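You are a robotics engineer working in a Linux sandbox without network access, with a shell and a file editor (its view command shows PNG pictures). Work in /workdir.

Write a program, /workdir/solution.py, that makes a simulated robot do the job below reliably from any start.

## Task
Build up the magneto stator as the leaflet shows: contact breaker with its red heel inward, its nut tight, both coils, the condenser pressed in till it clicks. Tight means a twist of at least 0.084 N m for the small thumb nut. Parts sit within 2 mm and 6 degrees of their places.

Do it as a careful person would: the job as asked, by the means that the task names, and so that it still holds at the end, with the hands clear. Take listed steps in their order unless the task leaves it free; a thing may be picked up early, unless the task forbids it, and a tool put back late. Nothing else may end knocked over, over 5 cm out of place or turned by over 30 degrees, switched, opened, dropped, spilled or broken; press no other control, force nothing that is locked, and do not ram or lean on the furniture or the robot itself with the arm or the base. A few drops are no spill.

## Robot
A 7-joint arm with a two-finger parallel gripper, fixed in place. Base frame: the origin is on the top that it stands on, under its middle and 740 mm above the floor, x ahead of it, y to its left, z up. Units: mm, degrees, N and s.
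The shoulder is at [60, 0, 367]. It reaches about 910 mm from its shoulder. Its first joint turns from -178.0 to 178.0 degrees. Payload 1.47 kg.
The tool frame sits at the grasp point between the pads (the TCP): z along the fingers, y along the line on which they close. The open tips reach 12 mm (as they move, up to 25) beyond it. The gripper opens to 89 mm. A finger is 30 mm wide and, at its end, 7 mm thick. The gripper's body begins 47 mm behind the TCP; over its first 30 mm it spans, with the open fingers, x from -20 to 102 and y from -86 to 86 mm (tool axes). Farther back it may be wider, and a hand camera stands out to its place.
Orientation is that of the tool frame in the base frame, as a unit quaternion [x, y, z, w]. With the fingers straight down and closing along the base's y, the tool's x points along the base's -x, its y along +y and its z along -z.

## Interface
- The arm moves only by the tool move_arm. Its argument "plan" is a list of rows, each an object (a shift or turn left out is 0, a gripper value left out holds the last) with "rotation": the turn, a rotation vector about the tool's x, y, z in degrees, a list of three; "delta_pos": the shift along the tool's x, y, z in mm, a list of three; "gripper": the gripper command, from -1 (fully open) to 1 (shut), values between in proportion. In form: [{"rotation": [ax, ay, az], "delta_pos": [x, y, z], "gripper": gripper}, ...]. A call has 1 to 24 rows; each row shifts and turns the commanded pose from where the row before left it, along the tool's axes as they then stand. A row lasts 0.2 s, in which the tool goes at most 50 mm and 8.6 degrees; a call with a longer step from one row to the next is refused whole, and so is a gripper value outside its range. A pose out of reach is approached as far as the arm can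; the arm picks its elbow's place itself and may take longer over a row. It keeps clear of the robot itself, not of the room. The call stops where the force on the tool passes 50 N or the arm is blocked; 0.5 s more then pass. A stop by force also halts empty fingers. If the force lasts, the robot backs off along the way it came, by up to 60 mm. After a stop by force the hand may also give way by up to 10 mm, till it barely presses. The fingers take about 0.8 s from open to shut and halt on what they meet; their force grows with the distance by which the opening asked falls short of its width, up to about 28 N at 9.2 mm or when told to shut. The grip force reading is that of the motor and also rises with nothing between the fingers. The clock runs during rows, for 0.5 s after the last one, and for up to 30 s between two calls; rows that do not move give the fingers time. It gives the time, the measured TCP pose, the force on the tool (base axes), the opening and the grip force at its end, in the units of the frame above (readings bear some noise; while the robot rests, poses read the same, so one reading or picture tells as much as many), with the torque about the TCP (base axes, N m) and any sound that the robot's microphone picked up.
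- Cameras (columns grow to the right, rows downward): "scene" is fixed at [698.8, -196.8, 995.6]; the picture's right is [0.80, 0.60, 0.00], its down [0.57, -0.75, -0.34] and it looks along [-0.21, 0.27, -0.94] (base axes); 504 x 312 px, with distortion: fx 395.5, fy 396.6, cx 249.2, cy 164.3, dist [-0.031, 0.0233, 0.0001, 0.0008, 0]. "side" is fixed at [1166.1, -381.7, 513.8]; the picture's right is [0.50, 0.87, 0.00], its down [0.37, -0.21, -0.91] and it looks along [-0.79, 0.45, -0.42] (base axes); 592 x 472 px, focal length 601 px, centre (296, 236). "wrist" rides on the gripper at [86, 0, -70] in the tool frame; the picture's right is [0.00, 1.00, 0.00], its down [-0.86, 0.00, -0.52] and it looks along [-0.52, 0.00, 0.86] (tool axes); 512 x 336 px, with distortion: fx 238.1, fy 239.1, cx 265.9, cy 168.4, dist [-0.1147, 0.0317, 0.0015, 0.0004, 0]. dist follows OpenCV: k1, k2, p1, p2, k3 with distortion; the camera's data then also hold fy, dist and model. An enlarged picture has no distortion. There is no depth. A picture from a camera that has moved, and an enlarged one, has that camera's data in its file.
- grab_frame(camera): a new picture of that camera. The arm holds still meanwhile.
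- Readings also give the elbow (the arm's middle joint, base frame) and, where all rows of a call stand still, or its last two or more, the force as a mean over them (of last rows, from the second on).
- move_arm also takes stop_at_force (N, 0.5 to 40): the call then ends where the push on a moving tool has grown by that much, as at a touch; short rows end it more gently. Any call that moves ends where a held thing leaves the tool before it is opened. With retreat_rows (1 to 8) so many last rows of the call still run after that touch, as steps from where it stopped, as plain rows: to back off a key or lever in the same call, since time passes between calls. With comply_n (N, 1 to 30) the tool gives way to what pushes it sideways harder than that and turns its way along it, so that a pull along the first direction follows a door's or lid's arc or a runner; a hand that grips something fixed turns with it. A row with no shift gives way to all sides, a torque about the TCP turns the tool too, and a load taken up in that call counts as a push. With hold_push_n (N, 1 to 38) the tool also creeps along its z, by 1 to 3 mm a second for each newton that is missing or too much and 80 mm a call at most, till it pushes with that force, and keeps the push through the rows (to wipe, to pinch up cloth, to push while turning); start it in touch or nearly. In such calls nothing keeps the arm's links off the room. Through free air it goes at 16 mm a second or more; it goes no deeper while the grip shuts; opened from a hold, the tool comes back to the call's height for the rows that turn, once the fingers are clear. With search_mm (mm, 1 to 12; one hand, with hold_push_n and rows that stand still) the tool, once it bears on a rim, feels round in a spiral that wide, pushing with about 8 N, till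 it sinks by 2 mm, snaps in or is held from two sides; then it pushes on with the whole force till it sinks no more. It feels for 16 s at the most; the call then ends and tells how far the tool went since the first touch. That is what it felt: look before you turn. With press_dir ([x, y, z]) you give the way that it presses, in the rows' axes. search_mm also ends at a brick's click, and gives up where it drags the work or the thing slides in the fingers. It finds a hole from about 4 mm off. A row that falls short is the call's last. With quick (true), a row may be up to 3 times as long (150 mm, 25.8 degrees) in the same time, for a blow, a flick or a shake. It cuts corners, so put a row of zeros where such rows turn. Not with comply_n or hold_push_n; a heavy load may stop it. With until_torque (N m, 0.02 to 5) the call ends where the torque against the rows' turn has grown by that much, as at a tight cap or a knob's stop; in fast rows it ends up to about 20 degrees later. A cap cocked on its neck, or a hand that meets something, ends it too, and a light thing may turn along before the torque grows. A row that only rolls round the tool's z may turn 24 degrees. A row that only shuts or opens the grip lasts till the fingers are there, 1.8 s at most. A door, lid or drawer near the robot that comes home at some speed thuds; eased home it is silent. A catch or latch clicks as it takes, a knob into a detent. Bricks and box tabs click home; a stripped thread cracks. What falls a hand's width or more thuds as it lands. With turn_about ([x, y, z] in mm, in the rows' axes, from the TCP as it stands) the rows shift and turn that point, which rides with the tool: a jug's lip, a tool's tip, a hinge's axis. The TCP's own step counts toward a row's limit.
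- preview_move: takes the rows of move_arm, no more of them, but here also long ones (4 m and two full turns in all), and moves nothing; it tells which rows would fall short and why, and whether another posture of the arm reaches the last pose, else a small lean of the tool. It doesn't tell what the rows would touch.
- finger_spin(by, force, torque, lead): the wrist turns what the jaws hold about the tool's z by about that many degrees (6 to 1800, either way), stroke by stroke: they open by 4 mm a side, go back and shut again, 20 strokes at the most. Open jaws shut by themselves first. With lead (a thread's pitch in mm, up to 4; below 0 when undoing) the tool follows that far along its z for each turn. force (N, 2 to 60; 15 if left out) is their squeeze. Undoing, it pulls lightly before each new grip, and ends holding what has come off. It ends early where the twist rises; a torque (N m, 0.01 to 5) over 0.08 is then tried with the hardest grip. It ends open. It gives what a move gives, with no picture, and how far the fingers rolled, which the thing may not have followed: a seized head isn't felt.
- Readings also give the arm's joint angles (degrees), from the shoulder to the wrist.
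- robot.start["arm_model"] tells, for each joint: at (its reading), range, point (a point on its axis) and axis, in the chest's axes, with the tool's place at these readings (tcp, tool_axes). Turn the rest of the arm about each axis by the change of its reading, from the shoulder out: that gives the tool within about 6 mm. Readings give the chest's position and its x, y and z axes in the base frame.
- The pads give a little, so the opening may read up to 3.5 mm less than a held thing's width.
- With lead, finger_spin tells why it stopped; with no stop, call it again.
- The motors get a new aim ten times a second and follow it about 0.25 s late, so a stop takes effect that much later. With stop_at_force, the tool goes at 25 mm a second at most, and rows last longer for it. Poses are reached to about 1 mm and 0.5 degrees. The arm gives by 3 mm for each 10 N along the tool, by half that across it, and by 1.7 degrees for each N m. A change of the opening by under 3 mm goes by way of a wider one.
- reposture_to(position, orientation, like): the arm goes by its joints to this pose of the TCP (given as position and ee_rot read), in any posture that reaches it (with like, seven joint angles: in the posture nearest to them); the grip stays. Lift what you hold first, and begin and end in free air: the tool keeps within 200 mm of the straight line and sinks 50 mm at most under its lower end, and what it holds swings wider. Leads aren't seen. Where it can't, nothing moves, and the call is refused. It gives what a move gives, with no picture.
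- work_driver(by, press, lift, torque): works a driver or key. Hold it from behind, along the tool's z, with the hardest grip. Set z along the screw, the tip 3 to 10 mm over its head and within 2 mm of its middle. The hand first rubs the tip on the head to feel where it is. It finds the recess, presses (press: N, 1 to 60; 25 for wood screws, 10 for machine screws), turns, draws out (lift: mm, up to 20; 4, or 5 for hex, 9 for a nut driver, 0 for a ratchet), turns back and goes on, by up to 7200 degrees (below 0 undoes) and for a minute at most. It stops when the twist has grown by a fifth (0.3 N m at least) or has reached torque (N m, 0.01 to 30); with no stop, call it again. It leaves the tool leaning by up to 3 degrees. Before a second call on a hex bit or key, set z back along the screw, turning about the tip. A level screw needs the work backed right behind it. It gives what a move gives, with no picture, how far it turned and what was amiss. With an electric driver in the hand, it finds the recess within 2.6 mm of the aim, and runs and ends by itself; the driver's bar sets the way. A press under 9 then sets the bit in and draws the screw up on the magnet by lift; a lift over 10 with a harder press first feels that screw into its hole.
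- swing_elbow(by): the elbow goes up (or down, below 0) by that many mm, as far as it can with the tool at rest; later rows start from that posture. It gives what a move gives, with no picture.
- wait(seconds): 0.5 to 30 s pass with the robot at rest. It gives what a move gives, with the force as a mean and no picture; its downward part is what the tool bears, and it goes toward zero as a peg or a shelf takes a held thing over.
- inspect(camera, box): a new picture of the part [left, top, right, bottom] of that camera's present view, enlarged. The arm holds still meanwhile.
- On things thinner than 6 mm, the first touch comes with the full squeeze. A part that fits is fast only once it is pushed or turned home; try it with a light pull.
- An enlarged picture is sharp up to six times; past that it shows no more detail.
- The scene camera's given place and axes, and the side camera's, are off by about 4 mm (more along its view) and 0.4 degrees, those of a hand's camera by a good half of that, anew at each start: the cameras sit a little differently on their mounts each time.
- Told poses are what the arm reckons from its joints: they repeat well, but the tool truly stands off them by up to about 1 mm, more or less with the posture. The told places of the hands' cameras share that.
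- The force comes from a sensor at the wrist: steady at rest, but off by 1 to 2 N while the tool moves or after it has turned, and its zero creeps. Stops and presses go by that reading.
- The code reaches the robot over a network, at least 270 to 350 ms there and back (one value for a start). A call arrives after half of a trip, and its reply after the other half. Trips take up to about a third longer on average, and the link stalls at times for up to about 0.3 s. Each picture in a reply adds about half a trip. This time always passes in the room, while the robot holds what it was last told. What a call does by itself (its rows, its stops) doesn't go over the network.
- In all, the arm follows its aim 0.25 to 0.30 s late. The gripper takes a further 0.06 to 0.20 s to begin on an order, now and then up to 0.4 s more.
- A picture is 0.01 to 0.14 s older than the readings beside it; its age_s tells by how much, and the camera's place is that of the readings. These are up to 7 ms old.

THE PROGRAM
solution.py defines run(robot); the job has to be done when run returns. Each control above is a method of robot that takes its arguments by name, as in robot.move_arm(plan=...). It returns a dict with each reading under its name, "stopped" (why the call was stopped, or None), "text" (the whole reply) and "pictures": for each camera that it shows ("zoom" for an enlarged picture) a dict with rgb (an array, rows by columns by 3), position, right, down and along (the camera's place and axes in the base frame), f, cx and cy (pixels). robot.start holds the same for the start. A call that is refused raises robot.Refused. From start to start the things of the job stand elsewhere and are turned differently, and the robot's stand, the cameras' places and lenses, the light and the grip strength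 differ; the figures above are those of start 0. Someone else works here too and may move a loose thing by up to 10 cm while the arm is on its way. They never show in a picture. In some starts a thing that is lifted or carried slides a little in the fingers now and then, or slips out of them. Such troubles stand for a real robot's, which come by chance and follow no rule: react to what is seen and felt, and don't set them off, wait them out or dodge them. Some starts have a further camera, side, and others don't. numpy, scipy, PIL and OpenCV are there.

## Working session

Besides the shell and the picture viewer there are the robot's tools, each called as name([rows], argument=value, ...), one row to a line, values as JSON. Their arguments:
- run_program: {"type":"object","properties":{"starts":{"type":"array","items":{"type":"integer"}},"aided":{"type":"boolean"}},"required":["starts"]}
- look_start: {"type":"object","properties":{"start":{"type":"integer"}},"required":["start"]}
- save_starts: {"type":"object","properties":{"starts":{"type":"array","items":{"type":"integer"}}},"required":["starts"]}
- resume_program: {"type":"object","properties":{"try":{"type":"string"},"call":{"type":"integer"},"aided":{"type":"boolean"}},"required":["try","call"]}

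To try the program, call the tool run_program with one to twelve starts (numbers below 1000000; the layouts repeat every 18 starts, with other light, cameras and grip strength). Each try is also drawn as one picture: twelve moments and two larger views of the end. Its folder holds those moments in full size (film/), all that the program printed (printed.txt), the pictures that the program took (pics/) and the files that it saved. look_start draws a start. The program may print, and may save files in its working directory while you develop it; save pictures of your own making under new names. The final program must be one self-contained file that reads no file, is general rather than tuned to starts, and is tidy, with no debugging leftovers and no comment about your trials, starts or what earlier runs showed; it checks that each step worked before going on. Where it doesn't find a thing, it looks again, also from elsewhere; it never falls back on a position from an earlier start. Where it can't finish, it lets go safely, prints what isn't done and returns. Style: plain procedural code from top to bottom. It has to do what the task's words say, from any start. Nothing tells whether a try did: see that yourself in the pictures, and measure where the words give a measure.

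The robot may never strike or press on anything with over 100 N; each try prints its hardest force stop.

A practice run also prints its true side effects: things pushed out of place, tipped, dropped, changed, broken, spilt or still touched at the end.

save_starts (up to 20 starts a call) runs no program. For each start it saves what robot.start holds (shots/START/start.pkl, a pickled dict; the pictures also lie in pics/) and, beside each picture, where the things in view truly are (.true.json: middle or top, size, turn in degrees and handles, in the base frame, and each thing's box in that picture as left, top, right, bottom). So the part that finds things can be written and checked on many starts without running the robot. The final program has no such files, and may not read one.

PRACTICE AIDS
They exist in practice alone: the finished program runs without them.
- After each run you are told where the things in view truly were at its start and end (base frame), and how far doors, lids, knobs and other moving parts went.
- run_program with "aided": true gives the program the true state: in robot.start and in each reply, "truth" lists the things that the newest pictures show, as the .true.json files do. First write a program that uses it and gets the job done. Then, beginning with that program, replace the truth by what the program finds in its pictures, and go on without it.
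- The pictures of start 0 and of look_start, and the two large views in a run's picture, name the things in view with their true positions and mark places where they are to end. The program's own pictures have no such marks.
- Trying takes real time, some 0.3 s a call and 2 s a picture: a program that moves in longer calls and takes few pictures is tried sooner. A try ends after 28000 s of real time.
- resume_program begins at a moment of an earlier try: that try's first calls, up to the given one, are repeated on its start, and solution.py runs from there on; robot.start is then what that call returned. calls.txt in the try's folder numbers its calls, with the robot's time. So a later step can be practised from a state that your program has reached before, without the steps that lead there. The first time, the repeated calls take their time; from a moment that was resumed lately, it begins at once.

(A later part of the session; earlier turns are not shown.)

run_program(starts=[66,67,68,69,70,71])

```text
start 66: the program ran to its end; ended at 775 s after 347 calls; force stops 0; side effects: none; picture: runs/029_start66/film.png
truly, at the start (base frame, mm): stator plate middle [469.0, 100.0, 26.0], turned -107.0 degrees; ignition coil middle [259.0, 339.0, 30.0], turned -85.0 degrees; lighting coil middle [740.0, 257.0, 30.0], turned 133.0 degrees; contact breaker middle [249.0, 232.0, 32.0], turned 12.0 degrees; small thumb nut middle [245.0, 304.0, 31.0], turned 4.0 degrees; condenser middle [634.0, 304.0, 34.0], turned 65.0 degrees; stator leaflet middle [360.0, 492.0, 133.0], turned 0.0 degrees; stator parts board middle [213.0, 262.0, 14.0], turned 4.0 degrees
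truly, at the end (base frame, mm): stator plate middle [468.0, 100.0, 26.0], turned -107.0 degrees; ignition coil middle [477.0, 127.0, 42.0], turned 73.0 degrees; lighting coil middle [460.0, 73.0, 42.0], turned -107.0 degrees; contact breaker middle [443.0, 108.0, 36.0], turned -108.0 degrees; small thumb nut middle [436.0, 102.0, 51.0], turned 141.0 degrees; condenser middle [500.0, 90.0, 45.0], turned 3.0 degrees; stator fittings board middle [707.0, 246.0, 10.0], turned -15.0 degrees; stator parts board middle [213.0, 262.0, 14.0], turned 4.0 degrees; stator leaflet middle [360.0, 492.0, 133.0], turned 0.0 degrees

start 67: the program ran to its end; ended at 863 s after 453 calls; force stops 0; side effects: none; picture: runs/029_start67/film.png
truly, at the start (base frame, mm): stator plate middle [474.0, -97.0, 26.0], turned 97.0 degrees; ignition coil middle [205.0, 93.0, 30.0], turned 103.0 degrees; lighting coil middle [648.0, 41.0, 30.0], turned -84.0 degrees; contact breaker middle [277.0, 37.0, 32.0], turned 17.0 degrees; small thumb nut middle [266.0, 108.0, 31.0], turned 9.0 degrees; condenser middle [586.0, 105.0, 34.0], turned -13.0 degrees
truly, at the end (base frame, mm): stator plate middle [474.0, -97.0, 26.0], turned 97.0 degrees; ignition coil middle [478.0, -124.0, 42.0], turned -84.0 degrees; lighting coil middle [471.0, -69.0, 42.0], turned 97.0 degrees; contact breaker middle [501.0, -94.0, 36.0], turned 96.0 degrees; small thumb nut middle [504.0, -85.0, 51.0], turned -69.0 degrees; condenser middle [442.0, -100.0, 45.0], turned -26.0 degrees; stator fittings board middle [669.0, 54.0, 10.0], turned -4.0 degrees; stator parts board middle [237.0, 63.0, 14.0], turned 9.0 degrees; stator leaflet middle [475.0, 310.0, 133.0], turned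 -9.0 degrees

start 68: the program ran to its end; ended at 760 s after 329 calls; force stops 0; side effects: none; picture: runs/029_start68/film.png
truly, at the start (base frame, mm): stator plate middle [453.0, 178.0, 26.0], turned -125.0 degrees; ignition coil middle [723.0, 355.0, 30.0], turned 42.0 degrees; lighting coil middle [405.0, 24.0, 30.0], turned 29.0 degrees; contact breaker middle [607.0, 310.0, 32.0], turned -128.0 degrees; small thumb nut middle [657.0, 257.0, 31.0], turned -136.0 degrees; condenser middle [373.0, -10.0, 34.0], turned -146.0 degrees; stator fittings board middle [348.0, 2.0, 10.0], turned -141.0 degrees
truly, at the end (base frame, mm): stator plate middle [451.0, 178.0, 26.0], turned -125.0 degrees; ignition coil middle [468.0, 201.0, 42.0], turned 55.0 degrees; lighting coil middle [436.0, 155.0, 42.0], turned -125.0 degrees; contact breaker middle [430.0, 193.0, 36.0], turned -126.0 degrees; small thumb nut middle [421.0, 189.0, 51.0], turned 26.0 degrees; condenser middle [478.0, 159.0, 45.0], turned -136.0 degrees; stator fittings board middle [348.0, 2.0, 10.0], turned -141.0 degrees; stator leaflet middle [661.0, -56.0, 133.0], turned -127.0 degrees; stator parts board middle [654.0, 310.0, 14.0], turned -136.0 degrees

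start 69: the program ran to its end; ended at 777 s after 330 calls; force stops 0; side effects: none; picture: runs/029_start69/film.png
truly, at the start (base frame, mm): stator plate middle [466.0, 132.0, 26.0], turned 101.0 degrees; ignition coil middle [211.0, 10.0, 30.0], turned 119.0 degrees; lighting coil middle [701.0, 90.0, 30.0], turned 150.0 degrees; contact breaker middle [299.0, 65.0, 32.0], turned 24.0 degrees; small thumb nut middle [279.0, 134.0, 31.0], turned 16.0 degrees; condenser middle [614.0, 40.0, 34.0], turned -166.0 degrees; stator fittings board middle [678.0, 99.0, 10.0], turned -8.0 degrees; stator leaflet middle [449.0, 331.0, 133.0], turned -3.0 degrees; stator parts board middle [257.0, 86.0, 14.0], turned 16.0 degrees
truly, at the end (base frame, mm): stator plate middle [466.0, 132.0, 26.0], turned 101.0 degrees; ignition coil middle [471.0, 104.0, 42.0], turned -79.0 degrees; lighting coil middle [461.0, 160.0, 42.0], turned 101.0 degrees; contact breaker middle [492.0, 137.0, 36.0], turned 99.0 degrees; small thumb nut middle [495.0, 145.0, 51.0], turned -61.0 degrees; condenser middle [433.0, 126.0, 45.0], turned -5.0 degrees; stator leaflet middle [449.0, 331.0, 133.0], turned -3.0 degrees; stator parts board middle [257.0, 86.0, 14.0], turned 16.0 degrees; stator fittings board middle [678.0, 99.0, 10.0], turned -8.0 degrees

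start 70: the program ran to its end; ended at 782 s after 367 calls; force stops 0; side effects: none; picture: runs/029_start70/film.png
truly, at the start (base frame, mm): stator plate middle [456.0, -250.0, 26.0], turned 128.0 degrees; ignition coil middle [274.0, -55.0, 30.0], turned 52.0 degrees; lighting coil middle [605.0, -516.0, 30.0], turned 8.0 degrees; contact breaker middle [252.0, -184.0, 32.0], turned -47.0 degrees; small thumb nut middle [311.0, -142.0, 31.0], turned -55.0 degrees; condenser middle [508.0, -447.0, 34.0], turned -112.0 degrees; stator leaflet middle [665.0, -159.0, 133.0], turned -38.0 degrees; stator parts board middle [259.0, -137.0, 14.0], turned -55.0 degrees; stator fittings board middle [584.0, -435.0, 10.0], turned -38.0 degrees
truly, at the end (base frame, mm): stator plate middle [456.0, -249.0, 26.0], turned 128.0 degrees; ignition coil middle [473.0, -272.0, 42.0], turned -53.0 degrees; lighting coil middle [439.0, -227.0, 42.0], turned 128.0 degrees; contact breaker middle [477.0, -233.0, 36.0], turned 126.0 degrees; small thumb nut middle [476.0, -224.0, 51.0], turned -14.0 degrees; condenser middle [430.0, -270.0, 45.0], turned 136.0 degrees; stator leaflet middle [665.0, -159.0, 133.0], turned -38.0 degrees; stator parts board middle [259.0, -137.0, 14.0], turned -55.0 degrees; stator fittings board middle [584.0, -435.0, 10.0], turned -38.0 degrees

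start 71: the program ran to its end; ended at 723 s after 347 calls; force stops 0; side effects: none; picture: runs/029_start71/film.png
truly, at the start (base frame, mm): stator plate middle [463.0, 115.0, 26.0], turned 73.0 degrees; ignition coil middle [224.0, 107.0, 30.0], turned 24.0 degrees; lighting coil middle [696.0, 111.0, 30.0], turned 115.0 degrees; contact breaker middle [299.0, 108.0, 32.0], turned 10.0 degrees; small thumb nut middle [298.0, 181.0, 31.0], turned 2.0 degrees; condenser middle [625.0, 228.0, 34.0], turned 141.0 degrees; stator leaflet middle [426.0, 422.0, 133.0], turned -6.0 degrees; stator parts board middle [264.0, 140.0, 14.0], turned 2.0 degrees; stator fittings board middle [685.0, 171.0, 10.0], turned -4.0 degrees
truly, at the end (base frame, mm): stator plate middle [463.0, 115.0, 26.0], turned 72.0 degrees; ignition coil middle [454.0, 88.0, 42.0], turned -108.0 degrees; lighting coil middle [471.0, 142.0, 42.0], turned 72.0 degrees; contact breaker middle [489.0, 107.0, 36.0], turned 70.0 degrees; small thumb nut middle [495.0, 113.0, 51.0], turned -42.0 degrees; condenser middle [431.0, 125.0, 45.0], turned -102.0 degrees; stator parts board middle [264.0, 140.0, 14.0], turned 2.0 degrees; stator fittings board middle [685.0, 171.0, 10.0], turned -4.0 degrees; stator leaflet middle [426.0, 422.0, 133.0], turned -6.0 degrees
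```

```bash
cd /workdir; cat lg.sh; cp -r src my/src_029; for s in 66 67 68 69 70 71; do echo == $s; grep -E "TROUBLE|tight|heard|pressed|cpu|on [a-z]" runs/029_start$s/dev.txt | cut -c1-170 | grep -v "^  > move_a.* *$" | head -30; done
```

```text
#!/bin/bash
# lg.sh RUN : recovery-related lines
grep -hE "TROUBLE|\] (grip|drag|examine|IS|set_down|sighting|BOARD)|Error|^cpu" runs/$1/dev.txt | sed -E 's/np.float(32|64)//g; s/ +/ /g' | uniq | cut -c1-${2:-150}
== 66
[v5] board ignition coil 0.81 [251.17 351.79  20.02   0.03   0.02   5.16]
[v19] on contact breaker [ 0.04 -0.54  2.38] 0.52 False
[v22] spot ignition coil 22 0.81 [258.45 342.28  20.09  -0.02   0.03   5.07]
[v24] spot ignition coil 22 0.81 [258.75 342.23  19.95  -0.01   0.03   5.05]
[v32] on thumb nut [-0.21  0.42  4.07] 0.18 False
[v37] tight 0.13 16 [88.4, 48.2, -66.9, 138.8, 72.6, 45.9, 67.5]
[v47] on condenser [-0.44  0.72 -0.6 ] 0.13 True
[v49] grip ignition coil 0.70 (0, True, 0, 32, array([ 60.,  24.,   0., 143.,   0.,  13.,  55.]))
[v50] spot ignition coil 25 0.81 [258.58 342.46  19.83  -0.01  -0.1    4.98]
[v51] spot ignition coil 3 0.79 [258.61 342.25  19.94  -0.03  -0.16   5.16]
[v51] grip ignition coil 0.01 (0, True, 0, 32, array([ 60.,  24.,   0., 143.,   0.,  13.,  55.]))
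[v52] held ignition coil 0.83 [ 0.18 -0.27  0.09  0.17 -0.14 -0.12]
[v53] held ignition coil 0.76 [ 0.11  0.26 -0.14 -0.16  0.15 -0.05]
[v54] held ignition coil 0.86 [ 0.03 -0.04  0.33  0.42 -0.16 -0.17]
[v56] held ignition coil 0.87 [ 0.09 -0.    0.4   0.1  -0.19  0.16]
[v58] held ignition coil 0.73 [ 0.01 -0.14  0.16  0.13 -0.09  0.03]
[v58] on ignition coil [-0.59 -0.23  4.28] 0.45 True
[v60] height ignition coil 0.77 [ 0.37  0.45  0.76 -0.02 -0.4   0.1 ] [0.77, 0.77, 0.77, 0.42, 0.28, 0.31]
[v60] pressed ignition coil -0.29 [-3.1, -0.9, 7.9]
[v71] on lighting coil [-0.01 -0.12  5.68] 0.11 True
[v73] pressed lighting coil -0.54 [-1.9, 0.0, 4.9]
cpu 16.8 wall 1037
== 67
[v5] board ignition coil 0.75 [ 202.18   90.57   20.      0.01   -0.01 -166.98]
[v19] on contact breaker [-0.48 -0.02  2.51] 0.21 False
[v22] spot ignition coil 22 0.70 [ 206.5    89.73   19.68    0.35   -0.01 -167.1 ]
[v25] TROUBLE the thumb nut has slipped out of the fingers
[v46] on thumb nut [-0.12  0.1   4.32] 0.41 False
[v51] tight 0.15 7 [6.7, 26.2, -15.8, 131.5, 17.0, 24.1, 37.8]
[v53] TROUBLE the fingers have missed the condenser
[v72] on condenser [-0.5  -0.48 -0.58] 0.36 True
[v74] grip ignition coil 20.81 (12, True, 0, 32, array([ 35.,   7.,   0., 175.,  24.,  11.,  -3.]))
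[v75] spot ignition coil 25 0.73 [ 205.84   89.69   19.43    0.25    0.01 -167.22]
[v76] spot ignition coil 3 0.72 [ 206.27   89.64   20.05    0.27   -0.01 -167.15]
[v76] grip ignition coil 19.61 (12, True, 0, 32, array([ 53.,   7., -15., 174.,  35.,  12., 170.]))
[v77] spot ignition coil 25 0.82 [ 206.11   90.     20.15    0.02    0.02 -167.25]
[v78] spot ignition coil 3 0.84 [ 206.35   90.19   19.98   -0.15    0.07 -167.12]
[v78] grip ignition coil 20.82 (9, True, 0, 32, array([  25.,    6.,    0.,  176.,  -27.,    7., -141.]))
[v79] held ignition coil 0.91 [-0.12  0.01  0.08  1.8   0.09  0.64]
[v79] TROUBLE the ignition coil is not in the fingers
[v86] identify ignition coil [(0, 0.86), (0, 0.58), (0, 0.86), (0, 0.58), (1, 0.49), (1, 0.49), (1, 0.49), (1, 0.49), (2, 0.47), (2, 0.47), (2, 0.44), (2, 0.44)]
[v86] examine ignition coil 0 0.86 [141.39 220.32   0.08   0.     0.    81.99]
[v87] grip ignition coil 95.92 (24, True, 0, 32, array([ 72.,  22.,   0., 151.,  -8.,  30.,  -2.]))
[v88] held ignition coil 0.62 [0.5  0.03 0.07 0.33 0.17 0.36]
[v88] TROUBLE the ignition coil has slipped out of the fingers
[v95] identify ignition coil [(0, 0.85), (0, 0.54), (0, 0.85), (0, 0.55), (1, 0.48), (1, 0.48), (1, 0.46), (1, 0.46), (2, 0.42), (2, 0.42), (2, 0.45), (2, 0.45)]
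[v95] examine ignition coil 0 0.85 [184.92 214.56   0.01   0.     0.    80.18]
[v96] grip ignition coil 39.32 (21, True, 0, 32, array([ 61.,  21.,   0., 152.,  -4.,  27., 165.]))
[v97] held ignition coil 0.86 [ 0.62 -0.36  0.23  1.28 -0.25 -0.41]
[v98] held ignition coil 0.69 [-0.3   0.21 -0.3   0.46 -0.11  0.14]
[v99] held ignition coil 0.73 [-0.06  0.38  0.36  0.43  0.4  -0.39]
[v101] held ignition coil 0.82 [-0.09 -0.25  0.5   0.44  0.07  0.21]
[v103] held ignition coil 0.81 [-0.27  0.42  0.8   0.39  1.    0.01]
== 68
[v5] board ignition coil 0.72 [723.5  347.15  20.02  -0.02  -0.07 131.96]
[v17] on contact breaker [ 0.27 -0.29  0.96] 0.15 False
[v28] on thumb nut [0.12 0.22 3.56] 0.10 False
[v33] tight 0.13 16 [46.0, 20.7, -15.9, 141.2, 17.4, 19.4, 67.8]
[v41] on condenser [ 0.01  0.84 -0.69] 0.31 True
[v43] grip ignition coil 43.02 (10, True, 0, 32, array([27., 74.,  0., 48.,  3., 49., 73.]))
[v44] spot ignition coil 25 0.78 [719.83 352.83  19.97  -0.03  -0.03 132.45]
[v45] spot ignition coil 3 0.80 [719.84 353.13  19.82   0.11   0.2  132.08]
[v45] grip ignition coil 41.86 (10, True, 0, 32, array([27., 74.,  0., 48.,  3., 48., 73.]))
[v46] held ignition coil 0.67 [ 0.77  2.16  0.3  -0.46 -0.81  0.06]
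[v47] held ignition coil 0.51 [ 0.03 -0.37  0.43  0.02 -0.12 -0.04]
[v48] held ignition coil 0.56 [-0.13  0.28  0.1  -0.31  0.61 -0.06]
[v50] held ignition coil 0.58 [ 0.01  0.02  0.1  -0.21  0.04 -0.09]
[v52] held ignition coil 0.59 [ 0.05  0.1  -0.07 -0.32 -0.41  0.15]
[v52] on ignition coil [-1.23 -0.57  7.16] 0.37 True
[v54] height ignition coil 0.82 [-0.31  0.14  0.52 -0.    0.11  0.04] [0.8, 0.82, 0.82, 0.48, 0.21, 0.21]
[v54] pressed ignition coil -0.22 [-3.3, -1.3, 7.6]
[v63] on lighting coil [0.16 0.72 3.8 ] 0.11 True
[v65] pressed lighting coil -0.48 [-3.1, -1.0, 7.7]
cpu 15.8 wall 1073
== 69
[v5] board ignition coil 0.80 [ 210.31   13.53   20.     -0.01   -0.01 -151.69]
[v17] on contact breaker [-0.01  0.05  2.98] 0.24 False
[v28] on thumb nut [ 0.1  -0.18  3.98] 0.14 False
[v33] tight 0.12 16 [82.5, 54.4, -64.0, 125.2, 70.0, 50.7, 67.7]
[v41] on condenser [ 0.3  -0.26 -1.52] 0.13 True
[v43] grip ignition coil 31.65 (13, True, 0, 32, array([  5.,   5.,   0., 178.,  -1.,  10., -22.]))
[v44] spot ignition coil 25 0.71 [ 211.68    6.92   19.65    0.23    0.   -151.72]
[v45] spot ignition coil 3 0.75 [ 211.93    6.89   20.02    0.03    0.02 -151.72]
[v45] grip ignition coil 31.03 (13, True, 0, 32, array([  2.,   5.,   0., 178.,  -5.,  11., -22.]))
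[v46] held ignition coil 0.59 [ 0.17  0.04  0.11 -2.09  0.06 -0.43]
[v47] held ignition coil 0.56 [-0.07  0.05 -0.18 -0.57 -0.27 -0.1 ]
[v48] held ignition coil 0.66 [-0.18 -0.71 -0.05 -0.39  0.32  0.11]
[v50] held ignition coil 0.67 [-0.1   0.15  0.01 -0.24 -0.03  0.04]
[v52] held ignition coil 0.54 [-0.03 -0.28  0.01 -0.29 -0.2  -0.  ]
[v52] on ignition coil [0.67 0.39 5.19] 0.35 True
[v54] height ignition coil 0.65 [-0.08  0.41  0.05  0.52  0.03  0.17] [0.65, 0.65, 0.65, 0.3, 0.27, 0.26]
[v54] pressed ignition coil 0.33 [-3.2, -0.8, 8.3]
[v63] on lighting coil [-0.08 -0.36  2.04] 0.17 True
[v65] pressed lighting coil -0.10 [-3.1, -1.3, 8.1]
cpu 15.6 wall 1090
== 70
[v5] board ignition coil 0.75 [272.29 -55.64  19.91  -0.18   0.1  142.5 ]
[v17] on contact breaker [ 0.05 -0.08  4.12] 0.55 False
[v34] on thumb nut [-0.21  0.31  4.15] 0.13 False
[v39] tight 0.13 16 [0.8, 31.3, -27.4, 126.1, 28.9, 29.0, 68.2]
[v47] on condenser [-0.58 -0.7  -0.56] 0.30 True
[v49] grip ignition coil 11.03 (8, True, 0, 32, array([ -33.,   10.,   15.,  170.,    1.,    8., -162.]))
[v50] spot ignition coil 25 0.82 [272.4  -57.42  19.75   0.05  -0.   141.98]
[v51] spot ignition coil 3 0.83 [272.65 -57.44  19.78   0.11  -0.09 142.  ]
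[v51] grip ignition coil 11.04 (8, True, 0, 32, array([ -34.,   10.,   15.,  170.,    1.,    8., -161.]))
[v52] held ignition coil 0.94 [ 0.    0.01  0.07  0.41 -0.18 -0.25]
[v53] held ignition coil 0.78 [ 0.08 -0.18  0.09  0.18 -0.26 -0.04]
[v54] held ignition coil 0.68 [ 0.15  0.41 -0.42  0.06  0.22  0.17]
[v56] held ignition coil 0.66 [ 0.17 -0.36 -0.2  -0.01  0.31 -0.12]
[v58] held ignition coil 0.67 [ 0.27  0.35  0.32 -0.   -0.24  0.2 ]
[v58] on ignition coil [-0.36  0.19  4.07] 0.25 True
[v60] height ignition coil 0.71 [ 0.07  0.29  0.12 -0.13 -0.1  -0.24] [0.71, 0.71, 0.71, 0.47, 0.5, 0.25]
[v60] pressed ignition coil 0.13 [-1.8, 0.7, 6.1]
[v63] TROUBLE the lighting coil has slipped out of the fingers
[v80] on lighting coil [0.85 0.07 9.29] 0.75 True
[v82] pressed lighting coil -0.43 [-1.7, 1.1, 4.7]
cpu 25.8 wall 1117
== 71
[v5] board ignition coil 0.78 [214.56 111.37  20.04   0.08  -0.03 114.01]
[v17] spot ignition coil 22 0.81 [220.08 106.32  19.75  -0.03  -0.01 113.86]
[v19] spot ignition coil 22 0.79 [220.42 106.38  19.58  -0.02  -0.07 113.75]
[v27] on contact breaker [ 0.18 -0.59  5.35] 0.13 False
[v38] on thumb nut [ 0.08 -0.04  4.32] 0.11 False
[v43] tight 0.13 16 [28.9, 25.3, -12.8, 132.5, 13.2, 23.5, 68.5]
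[v51] on condenser [-0.01 -0.39 -0.36] 0.29 True
[v53] grip ignition coil 19.50 (6, True, 0, 32, array([ 22.,   9.,   0., 173., -51.,   5., -41.]))
[v54] spot ignition coil 25 0.76 [220.74 105.66  19.48  -0.01   0.03 113.78]
[v55] spot ignition coil 3 0.77 [220.97 105.83  19.72  -0.02  -0.15 113.95]
[v55] grip ignition coil 19.62 (6, True, 0, 32, array([ 22.,   8.,   0., 173., -51.,   5., -41.]))
[v56] held ignition coil 0.76 [-0.86 -0.51  0.3   2.84  0.34 -0.14]
[v57] held ignition coil 0.88 [ 0.05 -0.05  0.05  1.14 -0.14  0.  ]
[v58] held ignition coil 0.82 [ 0.01  0.72  0.21  0.59  0.21 -0.18]
[v60] held ignition coil 0.85 [ 0.16  0.1  -0.03  0.46 -0.21  0.18]
[v62] held ignition coil 0.58 [ 0.09 -0.04  0.23 -0.04  0.17  0.03]
[v62] on ignition coil [-0.42  0.37  4.25] 0.05 True
[v64] height ignition coil 0.71 [ 0.41  0.31  0.55  0.35 -0.2  -0.54] [0.71, 0.71, 0.71, 0.37, 0.37, 0.37]
[v64] pressed ignition coil -0.70 [-1.8, -0.6, 5.7]
[v73] on lighting coil [-0.09 -0.13  4.12] 0.24 True
[v75] pressed lighting coil -0.83 [-1.9, -0.7, 5.4]
cpu 16.8 wall 976
```

View /workdir/runs/029_start67/film.png

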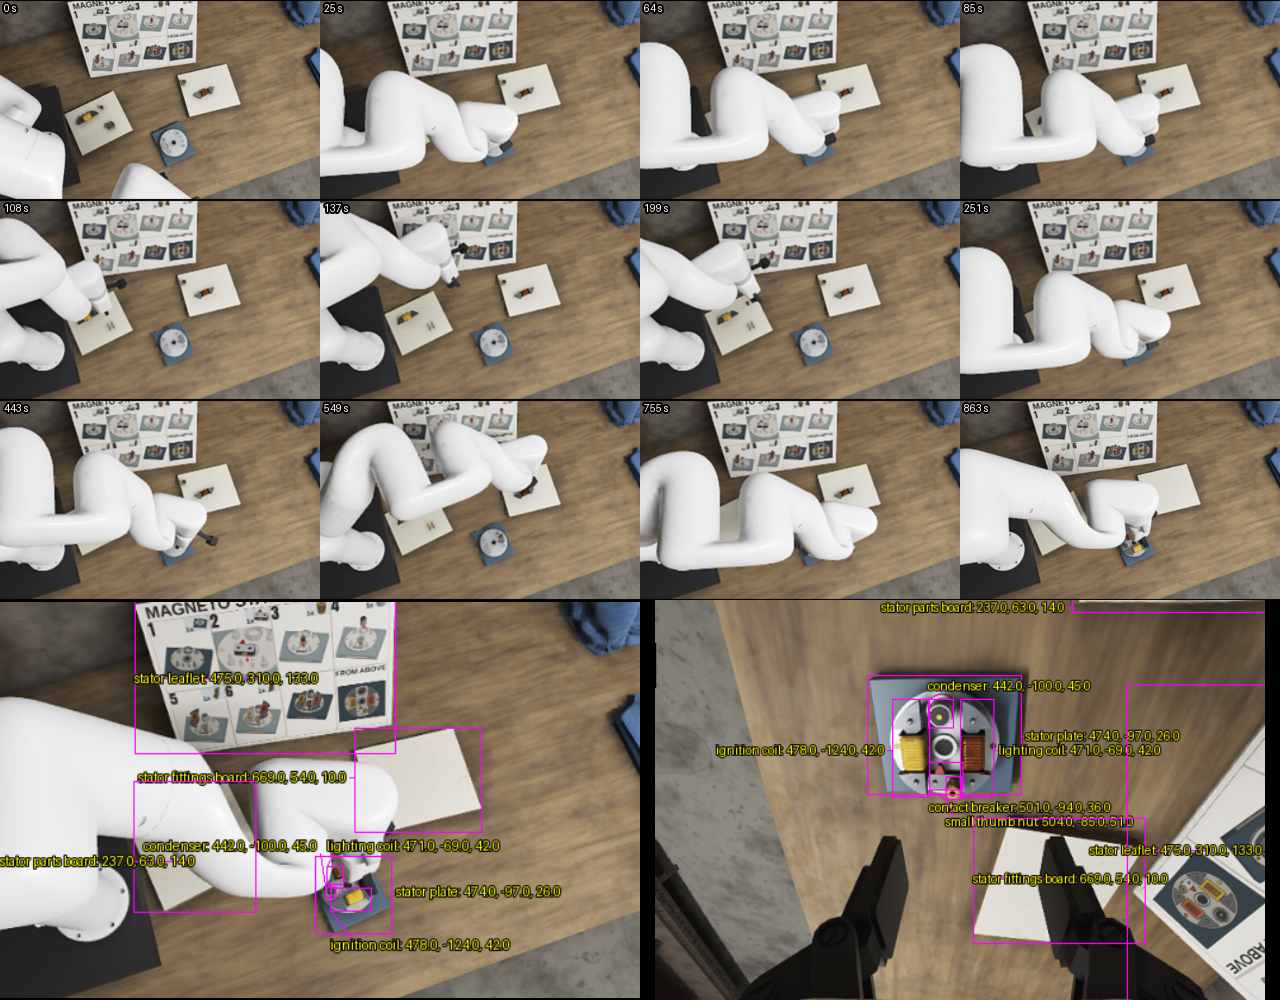

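```bash
cd /workdir; grep -n -B14 -A12 "TROUBLE the ignition coil is not" runs/029_start67/dev.txt | cut -c1-230; echo; grep -n -B8 -A6 "TROUBLE the ignition coil has sl" runs/029_start67/dev.txt | cut -c1-230; echo; grep -n -B10 -A4 "TROUBLE the fingers have missed" runs/029_start67/dev.txt | cut -c1-230
```

```text
348-[v75] spot ignition coil 25 0.73 [ 205.84   89.69   19.43    0.25    0.01 -167.22]
349-[v76] spot ignition coil 3 0.72 [ 206.27   89.64   20.05    0.27   -0.01 -167.15]
350-[v76] grip ignition coil 19.61 (12, True, 0, 32, array([ 53.,   7., -15., 174.,  35.,  12., 170.]))
351-  > repost t603 p[223.4, 92.9, 109.0] F[-2.1, -0.4, -0.2] Tz0.0 op59.5/0  
352-  > wait t604 p[223.4, 93.0, 109.0] F[-1.9, -0.5, -0.2] Tz-0.01 op59.5/0  
353-[v77] spot ignition coil 25 0.82 [ 206.11   90.     20.15    0.02    0.02 -167.25]
354-[v78] spot ignition coil 3 0.84 [ 206.35   90.19   19.98   -0.15    0.07 -167.12]
355-[v78] grip ignition coil 20.82 (9, True, 0, 32, array([  25.,    6.,    0.,  176.,  -27.,    7., -141.]))
356-  > move_a3 t608 p[223.5, 93.0, 109.0] F[-1.9, -0.5, -0.2] Tz0.0 op31.5/0  
357-  > move_a2 t609 p[216.0, 99.3, 108.9] F[-2.3, -0.2, -0.1] Tz0.03 op31.5/0  
358-  > move_a12 t612 p[209.3, 92.6, 51.5] F[-0.1, -0.3, -0.1] Tz0.0 op31.5/0  
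359-  > move_a3 t614 p[209.1, 92.5, 51.5] F[0.2, 0.4, 0.4] Tz-0.01 op19.9/28  
360-[v79] held ignition coil 0.91 [-0.12  0.01  0.08  1.8   0.09  0.64]
361-  > move_a5 t616 p[215.9, 99.8, 109.4] F[0.0, 0.1, -0.4] Tz0.0 op0.0/22  
362:[v79] TROUBLE the ignition coil is not in the fingers
363-  > move_a3 t618 p[216.1, 99.7, 109.2] F[0.1, 0.0, -0.3] Tz-0.01 op30.1/0  
364-  > move_a1 t620 p[216.6, 100.5, 115.0] F[-0.3, -0.1, 0.0] Tz0.01 op30.1/0  
365-[v81] TRUTH []
366-  > move_a3 t622 p[216.7, 100.5, 114.8] F[-0.1, -0.3, -0.1] Tz0.0 op59.8/0  
367-  > repost t627 p[296.9, 148.9, 220.0] F[2.1, 0.2, 0.2] Tz0.0 op59.8/0  
368-  > wait t628 p[296.8, 148.9, 220.0] F[2.0, 0.4, 0.0] Tz0.0 op59.8/0  
369-[v83] sighting wrist 0 0.70 0.76 [149.93 217.4   10.     0.     0.    80.  ]
370-  > repost t634 p[157.3, 262.3, 125.0] F[2.4, 0.2, 0.1] Tz0.01 op59.8/0  
371-  > wait t635 p[157.5, 262.2, 125.0] F[2.1, 0.3, 0.2] Tz0.01 op59.8/0  
372-  > repost t639 p[157.7, 262.3, 124.8] F[1.9, 0.0, 0.0] Tz0.01 op59.8/0  
373-  > wait t640 p[157.7, 262.3, 124.8] F[1.9, 0.1, -0.2] Tz0.01 op59.8/0  
374-  > repost t644 p[157.7, 262.3, 125.1] F[0.3, 0.2, -0.3] Tz0.0 op59.8/0  

385-  > move_a1 t663 p[187.3, 264.6, 109.3] F[1.9, 0.3, 0.6] Tz-0.1 op31.8/0  
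386-  > move_a13 t666 p[182.0, 230.4, 54.6] F[0.5, 0.1, 0.1] Tz-0.01 op31.8/0  
387-  > move_a8 t668 p[142.8, 230.6, 54.5] F[-0.4, -0.1, 0.1] Tz0.02 op31.8/0  
388-  > move_a5 t670 p[143.0, 230.7, 29.7] F[0.3, 0.3, 0.1] Tz-0.02 op31.8/0  
389-  > move_a3 t672 p[142.8, 230.5, 29.8] F[0.2, -0.1, 0.3] Tz-0.01 op19.9/28  
390-[v88] held ignition coil 0.62 [0.5  0.03 0.07 0.33 0.17 0.36]
391-  > move_a2 t674 p[142.9, 229.8, 54.4] F[0.1, 0.3, -0.6] Tz0.0 op19.9/28  
392-  > move_a4 t676 p[182.9, 230.8, 54.8] F[0.1, 0.0, 0.0] Tz0.0 op16.8/2  
393:[v88] TROUBLE the ignition coil has slipped out of the fingers
394-  > move_a3 t679 p[182.4, 230.6, 54.7] F[0.3, 0.5, -0.2] Tz-0.01 op30.1/0  
395-  > move_a7 t681 p[186.2, 256.4, 114.7] F[0.0, 0.0, -0.4] Tz0.0 op30.1/0  
396-[v90] TRUTH []
397-  > move_a3 t684 p[186.1, 256.4, 114.6] F[0.0, 0.0, -0.3] Tz0.0 op59.8/0  
398-  > repost t686 p[175.8, 254.9, 220.0] F[-0.1, 0.1, -0.4] Tz-0.01 op59.8/0  
399-  > wait t687 p[175.9, 255.3, 220.1] F[-0.2, 0.0, -0.7] Tz-0.01 op59.8/0  

257-  > wait t493 p[582.3, 107.6, 115.8] F[0.0, -0.2, -0.2] Tz0.02 op59.8/0  
258-[v52] spot lighting coil 22 0.74 [647.47  46.3   20.01  -0.02  -0.03   9.96]
259-[v52] spot condenser 25 0.77 [585.76 104.99  19.64   0.01   0.1    3.03]
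260-[v53] spot condenser 3 0.88 [585.33 105.12  19.27  -0.11  -0.22  10.27]
261-[v53] grip condenser 0.00 (0, True, 0, 30, array([ 11.,  38.,   0., 112.,   0.,  30.,  41.]))
262-  > move_a3 t497 p[582.3, 107.6, 115.8] F[-0.3, -0.2, -0.4] Tz0.0 op30.1/0  
263-  > move_a1 t498 p[584.8, 105.4, 115.8] F[0.0, 0.0, -0.1] Tz0.0 op30.1/0  
264-  > move_a12 t501 p[585.5, 105.1, 57.3] F[0.0, -0.6, 0.1] Tz0.0 op30.1/0  
265-  > move_a3 t503 p[585.4, 105.2, 57.2] F[0.1, -0.4, 0.1] Tz0.0 op0.0/23  
266-  > move_a3 t505 p[585.4, 105.2, 57.1] F[0.2, -0.3, 0.2] Tz0.0 op30.1/0  
267:[v53] TROUBLE the fingers have missed the condenser
268-  > move_a6 t507 p[584.7, 105.0, 114.8] F[-0.3, -0.3, -0.3] Tz0.0 op30.1/0  
269-[v55] TRUTH []
270-  > move_a3 t510 p[584.9, 105.1, 114.7] F[-0.4, -0.3, -0.1] Tz0.0 op59.8/0  
271-  > repost t512 p[585.5, 104.8, 219.6] F[0.0, -0.3, -0.3] Tz-0.01 op59.8/0  
```

```bash
cd /workdir; grep -n -B12 -A5 -m1 "TROUBLE" runs/025_start55/dev.txt | cut -c1-230;  grep -n -B12 -A5 "TROUBLE the ign" runs/025_start55/dev.txt | head -24| cut -c1-230; ls runs/029_start67; head -3 runs/029_start67/calls.txt
```

```text
90-  > repost t94 p[268.5, 287.8, 115.7] F[-0.1, -0.3, -0.4] Tz0.02 op60.5/0  
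91-  > wait t95 p[268.5, 287.9, 115.7] F[0.1, -0.2, -0.3] Tz0.03 op60.5/0  
92-[v22] spot thumb nut 25 0.66 [268.95 288.    19.15   0.03  -0.05   0.95]
93-[v23] spot thumb nut 3 0.68 [268.35 288.12  19.7    0.12  -0.06  32.37]
94-[v23] grip thumb nut 0.01 (0, True, 0, 25, array([  54.,   19.,    0.,  151.,    0.,   10., -156.]))
95-  > move_a3 t99 p[268.5, 287.9, 115.7] F[-0.2, -0.3, -0.2] Tz0.02 op25.5/0  
96-  > move_a1 t100 p[268.5, 287.9, 115.7] F[-0.2, -0.2, -0.3] Tz0.02 op25.5/0  
97-  > move_a12 t103 p[268.6, 288.0, 57.0] F[0.2, -0.1, 0.0] Tz0.0 op25.5/0  
98-  > move_a3 t105 p[268.6, 287.9, 57.1] F[0.2, -0.2, 0.2] Tz0.0 op12.9/28  
99-[v24] held thumb nut 0.69 [ 0.13  0.53 -0.04  0.54  0.12 -0.03]
100-  > move_a5 t108 p[268.1, 287.7, 115.5] F[0.2, 0.0, -0.2] Tz-0.02 op12.9/28  
101-[v25] held thumb nut 0.66 [-0.23  0.31  0.3   0.23  0.15 -0.03]
102:[v25] TROUBLE the thumb nut has slipped out of the fingers
103-  > move_a3 t114 p[457.9, 196.4, 115.6] F[1.4, 0.3, 0.8] Tz-0.18 op29.9/0  
104-  > move_a1 t116 p[457.9, 196.4, 115.6] F[1.3, 0.2, 0.8] Tz-0.18 op29.9/0  
105-[v27] TRUTH []
106-  > move_a3 t119 p[457.9, 196.4, 115.5] F[1.2, 0.4, 0.7] Tz-0.18 op60.0/0  
107-  > repost t120 p[363.0, 241.8, 220.0] F[1.4, 0.5, 0.8] Tz-0.16 op60.0/0  
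407-  > repost t762 p[197.1, 189.7, 110.0] F[0.3, -0.6, 0.2] Tz0.0 op59.6/0  
408-  > wait t763 p[196.9, 189.7, 109.9] F[0.3, -0.6, 0.2] Tz0.0 op59.6/0  
409-[v92] spot ignition coil 25 0.76 [192.25 192.37  19.59  -0.11   0.05 157.03]
410-[v93] spot ignition coil 3 0.73 [192.21 192.34  19.65  -0.17   0.01 156.93]
411-[v93] grip ignition coil 9.53 (4, True, 0, 32, array([ 68.,  12.,   0., 166.,  70.,   4.,  22.]))
412-  > move_a3 t766 p[196.9, 189.7, 109.9] F[0.3, -0.6, 0.3] Tz0.0 op31.5/0  
413-  > move_a1 t768 p[197.6, 190.5, 109.9] F[0.3, -0.5, 0.3] Tz0.0 op31.5/0  
414-  > move_a12 t771 p[193.4, 191.9, 50.2] F[0.3, 0.2, 0.1] Tz0.0 op31.5/0  
415-  > move_a3 t773 p[193.5, 191.9, 50.4] F[0.1, -0.3, 1.1] Tz0.02 op20.0/28  
416-[v94] held ignition coil 0.79 [-0.44  0.12 -0.11  0.41  0.26  0.06]
417-  > move_a5 t775 p[197.7, 189.6, 109.7] F[0.3, 0.3, 0.1] Tz0.01 op20.0/1  
418-[v95] held ignition coil 0.14 [ 0.1   0.5   0.23  0.09 -0.46  0.12]
419:[v95] TROUBLE the ignition coil sits badly in the fingers
420:[v95] TROUBLE the ignition coil has slipped out of the fingers
421-  > move_a3 t779 p[197.6, 189.7, 109.2] F[0.1, 0.0, 0.1] Tz0.0 op29.9/0  
422-  > move_a1 t780 p[198.0, 188.7, 114.7] F[0.0, 0.2, 0.1] Tz-0.01 op29.9/0  
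423-[v97] TRUTH []
424-  > move_a3 t783 p[198.1, 188.7, 114.6] F[0.1, 0.2, 0.0] Tz-0.01 op60.0/0  
425-  > repost t786 p[221.5, 229.0, 219.8] F[-0.2, 0.2, -0.2] Tz0.01 op60.0/0  
--
476-  > repost t957 p[224.8, 419.3, 340.1] F[0.0, 0.3, 0.0] Tz0.01 op60.0/0  
477-  > wait t958 p[224.7, 419.3, 340.2] F[0.0, 0.3, -0.2] Tz0.01 op60.0/0  
478-[v196] board ignition coil 0.25 [135.21 149.5   20.01  -0.02   0.01  33.73]
479-[v199] board ignition coil 0.29 [ 666.43  249.68   19.99   -0.03   -0.02 -165.7 ]
calls.txt
dev.pkl
dev.txt
film
film.png
pics
printed.txt
solution.py
1 1.1 s move_arm
2 1.7 s inspect
3 2.5 s inspect
```

run_program(starts=[2016,2017,2018,2019,2020,2021,2022,2023,2024,2025,2026,2027])

```text
start 2016: the simulator could not run this start; take another

start 2017: the program ran to its end; ended at 831 s after 358 calls; force stops 0; side effects: none; picture: runs/030_start2017/film.png
truly, at the start (base frame, mm): stator plate middle [453.0, 218.0, 26.0], turned 8.0 degrees; ignition coil middle [193.0, 194.0, 30.0], turned 67.0 degrees; lighting coil middle [709.0, 238.0, 30.0], turned 12.0 degrees; contact breaker middle [287.0, 218.0, 32.0], turned 25.0 degrees; small thumb nut middle [267.0, 287.0, 31.0], turned 17.0 degrees; condenser middle [692.0, 321.0, 34.0], turned -23.0 degrees; stator parts board middle [245.0, 239.0, 14.0], turned 17.0 degrees; stator fittings board middle [690.0, 257.0, 10.0], turned 5.0 degrees
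truly, at the end (base frame, mm): stator plate middle [453.0, 218.0, 26.0], turned 8.0 degrees; ignition coil middle [426.0, 214.0, 42.0], turned -172.0 degrees; lighting coil middle [481.0, 222.0, 42.0], turned 8.0 degrees; contact breaker middle [457.0, 191.0, 36.0], turned 6.0 degrees; small thumb nut middle [466.0, 188.0, 51.0], turned 152.0 degrees; condenser middle [449.0, 250.0, 45.0], turned -30.0 degrees; stator fittings board middle [690.0, 257.0, 10.0], turned 5.0 degrees; stator parts board middle [245.0, 239.0, 14.0], turned 17.0 degrees; stator leaflet middle [533.0, 512.0, 133.0], turned -10.0 degrees

start 2018: the program ran to its end; ended at 796 s after 342 calls; force stops 0; side effects: none; picture: runs/030_start2018/film.png
truly, at the start (base frame, mm): stator plate middle [452.0, 175.0, 26.0], turned 112.0 degrees; ignition coil middle [153.0, 247.0, 30.0], turned 113.0 degrees; lighting coil middle [711.0, 306.0, 30.0], turned -3.0 degrees; contact breaker middle [242.0, 213.0, 32.0], turned 2.0 degrees; small thumb nut middle [250.0, 285.0, 31.0], turned -6.0 degrees; condenser middle [671.0, 225.0, 34.0], turned 1.0 degrees; stator leaflet middle [505.0, 516.0, 133.0], turned -9.0 degrees; stator parts board middle [211.0, 249.0, 14.0], turned -6.0 degrees; stator fittings board middle [676.0, 260.0, 10.0], turned -3.0 degrees
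truly, at the end (base frame, mm): stator plate middle [453.0, 175.0, 26.0], turned 112.0 degrees; ignition coil middle [153.0, 247.0, 30.0], turned 113.0 degrees; lighting coil middle [711.0, 306.0, 30.0], turned -3.0 degrees; contact breaker middle [477.0, 186.0, 36.0], turned 110.0 degrees; small thumb nut middle [478.0, 194.0, 51.0], turned 114.0 degrees; condenser middle [422.0, 163.0, 45.0], turned 107.0 degrees; stator parts board middle [211.0, 249.0, 14.0], turned -6.0 degrees; stator leaflet middle [505.0, 516.0, 133.0], turned -9.0 degrees
Not done: ignition coil, lighting coil. Troubles: something is in the way of gripping the ignition coil; something is in the way of gripping the ignition coil; something is in the way of gripping the ignition coil.

start 2019: the program ran to its end; ended at 759 s after 387 calls; force stops 0; side effects: none; picture: runs/030_start2019/film.png
truly, at the start (base frame, mm): stator plate middle [510.0, 131.0, 26.0], turned 58.0 degrees; ignition coil middle [215.0, 234.0, 30.0], turned -36.0 degrees; lighting coil middle [785.0, 259.0, 30.0], turned 80.0 degrees; contact breaker middle [303.0, 150.0, 32.0], turned -6.0 degrees; small thumb nut middle [321.0, 220.0, 31.0], turned -14.0 degrees; condenser middle [732.0, 156.0, 34.0], turned -19.0 degrees; stator parts board middle [277.0, 190.0, 14.0], turned -14.0 degrees
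truly, at the end (base frame, mm): stator plate middle [510.0, 131.0, 26.0], turned 58.0 degrees; ignition coil middle [495.0, 107.0, 42.0], turned -122.0 degrees; lighting coil middle [525.0, 155.0, 42.0], turned 58.0 degrees; contact breaker middle [533.0, 116.0, 36.0], turned 57.0 degrees; small thumb nut middle [541.0, 121.0, 51.0], turned -155.0 degrees; condenser middle [482.0, 148.0, 45.0], turned 39.0 degrees; stator fittings board middle [751.0, 198.0, 10.0], turned -10.0 degrees; stator parts board middle [277.0, 190.0, 14.0], turned -14.0 degrees; stator leaflet middle [400.0, 437.0, 133.0], turned 2.0 degrees

start 2020: the program ran to its end; ended at 709 s after 334 calls; force stops 0; side effects: none; picture: runs/030_start2020/film.png
truly, at the start (base frame, mm): stator plate middle [517.0, 103.0, 26.0], turned -76.0 degrees; ignition coil middle [269.0, 116.0, 30.0], turned 148.0 degrees; lighting coil middle [722.0, 91.0, 30.0], turned -5.0 degrees; contact breaker middle [297.0, 44.0, 32.0], turned -13.0 degrees; small thumb nut middle [323.0, 112.0, 31.0], turned -21.0 degrees; condenser middle [628.0, 17.0, 34.0], turned 131.0 degrees; stator leaflet middle [431.0, 327.0, 133.0], turned 0.0 degrees; stator parts board middle [276.0, 86.0, 14.0], turned -20.0 degrees; stator fittings board middle [708.0, 89.0, 10.0], turned 3.0 degrees
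truly, at the end (base frame, mm): stator plate middle [517.0, 102.0, 26.0], turned -75.0 degrees; ignition coil middle [510.0, 129.0, 42.0], turned 105.0 degrees; lighting coil middle [524.0, 75.0, 42.0], turned -75.0 degrees; contact breaker middle [491.0, 95.0, 36.0], turned -76.0 degrees; small thumb nut middle [489.0, 86.0, 51.0], turned -45.0 degrees; condenser middle [548.0, 110.0, 45.0], turned 131.0 degrees; stator fittings board middle [708.0, 89.0, 10.0], turned 3.0 degrees; stator leaflet middle [431.0, 327.0, 133.0], turned 0.0 degrees; stator parts board middle [276.0, 86.0, 14.0], turned -20.0 degrees

start 2021: the program ran to its end; ended at 840 s after 383 calls; force stops 0; side effects: none; picture: runs/030_start2021/film.png
truly, at the start (base frame, mm): stator plate middle [510.0, 107.0, 26.0], turned 12.0 degrees; ignition coil middle [250.0, 197.0, 30.0], turned -169.0 degrees; lighting coil middle [772.0, 112.0, 30.0], turned 53.0 degrees; contact breaker middle [320.0, 135.0, 32.0], turned 15.0 degrees; small thumb nut middle [311.0, 207.0, 31.0], turned 7.0 degrees; condenser middle [703.0, 209.0, 34.0], turned -18.0 degrees; stator parts board middle [281.0, 163.0, 14.0], turned 8.0 degrees; stator leaflet middle [645.0, 384.0, 133.0], turned 8.0 degrees
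truly, at the end (base frame, mm): stator plate middle [510.0, 106.0, 26.0], turned 12.0 degrees; ignition coil middle [483.0, 100.0, 42.0], turned -168.0 degrees; lighting coil middle [538.0, 112.0, 42.0], turned 12.0 degrees; contact breaker middle [516.0, 80.0, 36.0], turned 10.0 degrees; small thumb nut middle [525.0, 78.0, 51.0], turned -48.0 degrees; condenser middle [503.0, 138.0, 45.0], turned -118.0 degrees; stator fittings board middle [710.0, 146.0, 10.0], turned -5.0 degrees; stator leaflet middle [645.0, 384.0, 133.0], turned 8.0 degrees; stator parts board middle [281.0, 163.0, 14.0], turned 8.0 degrees

start 2022: the program ran to its end; ended at 600 s after 305 calls; force stops 0; side effects: none; picture: runs/030_start2022/film.png
truly, at the start (base frame, mm): stator plate middle [516.0, 74.0, 26.0], turned -169.0 degrees; ignition coil middle [272.0, 79.0, 30.0], turned 17.0 degrees; lighting coil middle [688.0, 115.0, 30.0], turned -107.0 degrees; contact breaker middle [322.0, 13.0, 32.0], turned -4.0 degrees; small thumb nut middle [338.0, 84.0, 31.0], turned -12.0 degrees; condenser middle [638.0, -20.0, 34.0], turned 80.0 degrees; stator leaflet middle [531.0, 307.0, 133.0], turned 10.0 degrees; stator parts board middle [295.0, 52.0, 14.0], turned -12.0 degrees; stator fittings board middle [725.0, 49.0, 10.0], turned -6.0 degrees
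truly, at the end (base frame, mm): stator plate middle [515.0, 74.0, 26.0], turned -169.0 degrees; ignition coil middle [543.0, 79.0, 42.0], turned 11.0 degrees; lighting coil middle [488.0, 69.0, 42.0], turned -169.0 degrees; contact breaker middle [510.0, 100.0, 36.0], turned -170.0 degrees; small thumb nut middle [502.0, 103.0, 51.0], turned 146.0 degrees; condenser middle [522.0, 42.0, 45.0], turned -44.0 degrees; stator leaflet middle [531.0, 307.0, 133.0], turned 10.0 degrees; stator parts board middle [295.0, 52.0, 14.0], turned -12.0 degrees; stator fittings board middle [725.0, 49.0, 10.0], turned -6.0 degrees

start 2023: the program ran to its end; ended at 780 s after 367 calls; force stops 0; side effects: none; picture: runs/030_start2023/film.png
truly, at the start (base frame, mm): stator plate middle [192.0, 439.0, 26.0], turned -93.0 degrees; ignition coil middle [254.0, 711.0, 30.0], turned -37.0 degrees; lighting coil middle [295.0, 159.0, 30.0], turned 176.0 degrees; contact breaker middle [190.0, 644.0, 32.0], turned -110.0 degrees; small thumb nut middle [254.0, 609.0, 31.0], turned -118.0 degrees; condenser middle [236.0, 136.0, 34.0], turned -78.0 degrees; stator leaflet middle [502.0, 330.0, 133.0], turned -88.0 degrees; stator fittings board middle [248.0, 205.0, 10.0], turned -104.0 degrees
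truly, at the end (base frame, mm): stator plate middle [121.0, 452.0, 26.0], turned -91.0 degrees; ignition coil middle [121.0, 481.0, 42.0], turned 90.0 degrees; lighting coil middle [121.0, 425.0, 42.0], turned -90.0 degrees; contact breaker middle [94.0, 453.0, 36.0], turned -93.0 degrees; small thumb nut middle [90.0, 445.0, 51.0], turned 50.0 degrees; condenser middle [154.0, 452.0, 45.0], turned 39.0 degrees; stator fittings board middle [248.0, 205.0, 10.0], turned -104.0 degrees; stator parts board middle [234.0, 659.0, 14.0], turned -118.0 degrees; stator leaflet middle [502.0, 330.0, 133.0], turned -88.0 degrees

start 2024: the program ran to its end; ended at 679 s after 333 calls; force stops 0; side effects: none; picture: runs/030_start2024/film.png
truly, at the start (base frame, mm): stator plate middle [212.0, 444.0, 26.0], turned 30.0 degrees; ignition coil middle [13.0, 267.0, 30.0], turned 8.0 degrees; lighting coil middle [444.0, 590.0, 30.0], turned 171.0 degrees; contact breaker middle [141.0, 280.0, 32.0], turned 49.0 degrees; small thumb nut middle [94.0, 335.0, 31.0], turned 41.0 degrees; condenser middle [423.0, 677.0, 34.0], turned 117.0 degrees
truly, at the end (base frame, mm): stator plate middle [212.0, 443.0, 26.0], turned 30.0 degrees; ignition coil middle [188.0, 429.0, 42.0], turned -150.0 degrees; lighting coil middle [237.0, 458.0, 42.0], turned 30.0 degrees; contact breaker middle [226.0, 421.0, 36.0], turned 29.0 degrees; small thumb nut middle [235.0, 421.0, 51.0], turned -156.0 degrees; condenser middle [196.0, 472.0, 45.0], turned 87.0 degrees; stator leaflet middle [72.0, 595.0, 133.0], turned 49.0 degrees; stator fittings board middle [380.0, 599.0, 10.0], turned 46.0 degrees; stator parts board middle [94.0, 282.0, 14.0],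 turned 41.0 degrees

start 2025: the program ran to its end; ended at 746 s after 328 calls; force stops 0; side effects: none; picture: runs/030_start2025/film.png
truly, at the start (base frame, mm): stator plate middle [508.0, 132.0, 26.0], turned -170.0 degrees; ignition coil middle [235.0, 140.0, 30.0], turned -55.0 degrees; lighting coil middle [786.0, 61.0, 30.0], turned -86.0 degrees; contact breaker middle [312.0, 86.0, 32.0], turned 4.0 degrees; small thumb nut middle [317.0, 158.0, 31.0], turned -4.0 degrees; condenser middle [669.0, 164.0, 34.0], turned 10.0 degrees
truly, at the end (base frame, mm): stator plate middle [508.0, 132.0, 26.0], turned -170.0 degrees; ignition coil middle [536.0, 137.0, 42.0], turned 10.0 degrees; lighting coil middle [481.0, 128.0, 42.0], turned -171.0 degrees; contact breaker middle [504.0, 159.0, 36.0], turned -172.0 degrees; small thumb nut middle [495.0, 162.0, 51.0], turned -32.0 degrees; condenser middle [514.0, 100.0, 45.0], turned -132.0 degrees; stator leaflet middle [456.0, 359.0, 133.0], turned 3.0 degrees; stator parts board middle [280.0, 120.0, 14.0], turned -4.0 degrees; stator fittings board middle [736.0, 102.0, 10.0], turned -8.0 degrees

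start 2026: the program ran to its end; ended at 793 s after 341 calls; force stops 0; side effects: none; picture: runs/030_start2026/film.png
truly, at the start (base frame, mm): stator plate middle [463.0, 107.0, 26.0], turned -16.0 degrees; ignition coil middle [211.0, 280.0, 30.0], turned 80.0 degrees; lighting coil middle [666.0, 173.0, 30.0], turned -83.0 degrees; contact breaker middle [288.0, 170.0, 32.0], turned 0.0 degrees; small thumb nut middle [299.0, 242.0, 31.0], turned -8.0 degrees; condenser middle [765.0, 169.0, 34.0], turned 37.0 degrees; stator leaflet middle [398.0, 427.0, 133.0], turned 2.0 degrees; stator parts board middle [259.0, 207.0, 14.0], turned -8.0 degrees
truly, at the end (base frame, mm): stator plate middle [463.0, 107.0, 26.0], turned -16.0 degrees; ignition coil middle [436.0, 114.0, 42.0], turned 164.0 degrees; lighting coil middle [490.0, 99.0, 42.0], turned -16.0 degrees; contact breaker middle [455.0, 81.0, 36.0], turned -18.0 degrees; small thumb nut middle [462.0, 75.0, 51.0], turned 114.0 degrees; condenser middle [472.0, 138.0, 45.0], turned 6.0 degrees; stator fittings board middle [679.0, 219.0, 10.0], turned 1.0 degrees; stator parts board middle [259.0, 207.0, 14.0], turned -8.0 degrees; stator leaflet middle [398.0, 427.0, 133.0], turned 2.0 degrees

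start 2027: the program ran to its end; ended at 806 s after 345 calls; force stops 0; side effects: none; picture: runs/030_start2027/film.png
truly, at the start (base frame, mm): stator plate middle [517.0, 153.0, 26.0], turned -6.0 degrees; ignition coil middle [217.0, 240.0, 30.0], turned -177.0 degrees; lighting coil middle [724.0, 247.0, 30.0], turned 97.0 degrees; contact breaker middle [289.0, 147.0, 32.0], turned -1.0 degrees; small thumb nut middle [301.0, 218.0, 31.0], turned -9.0 degrees; condenser middle [683.0, 156.0, 34.0], turned -116.0 degrees; stator leaflet middle [452.0, 427.0, 133.0], turned -6.0 degrees; stator parts board middle [260.0, 184.0, 14.0], turned -9.0 degrees
truly, at the end (base frame, mm): stator plate middle [517.0, 153.0, 26.0], turned -6.0 degrees; ignition coil middle [489.0, 156.0, 42.0], turned 174.0 degrees; lighting coil middle [545.0, 150.0, 42.0], turned -6.0 degrees; contact breaker middle [514.0, 126.0, 36.0], turned -8.0 degrees; small thumb nut middle [522.0, 121.0, 51.0], turned 105.0 degrees; condenser middle [520.0, 185.0, 45.0], turned -63.0 degrees; stator fittings board middle [745.0, 198.0, 10.0], turned 6.0 degrees; stator leaflet middle [452.0, 427.0, 133.0], turned -6.0 degrees; stator parts board middle [260.0, 184.0, 14.0], turned -9.0 degrees
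```

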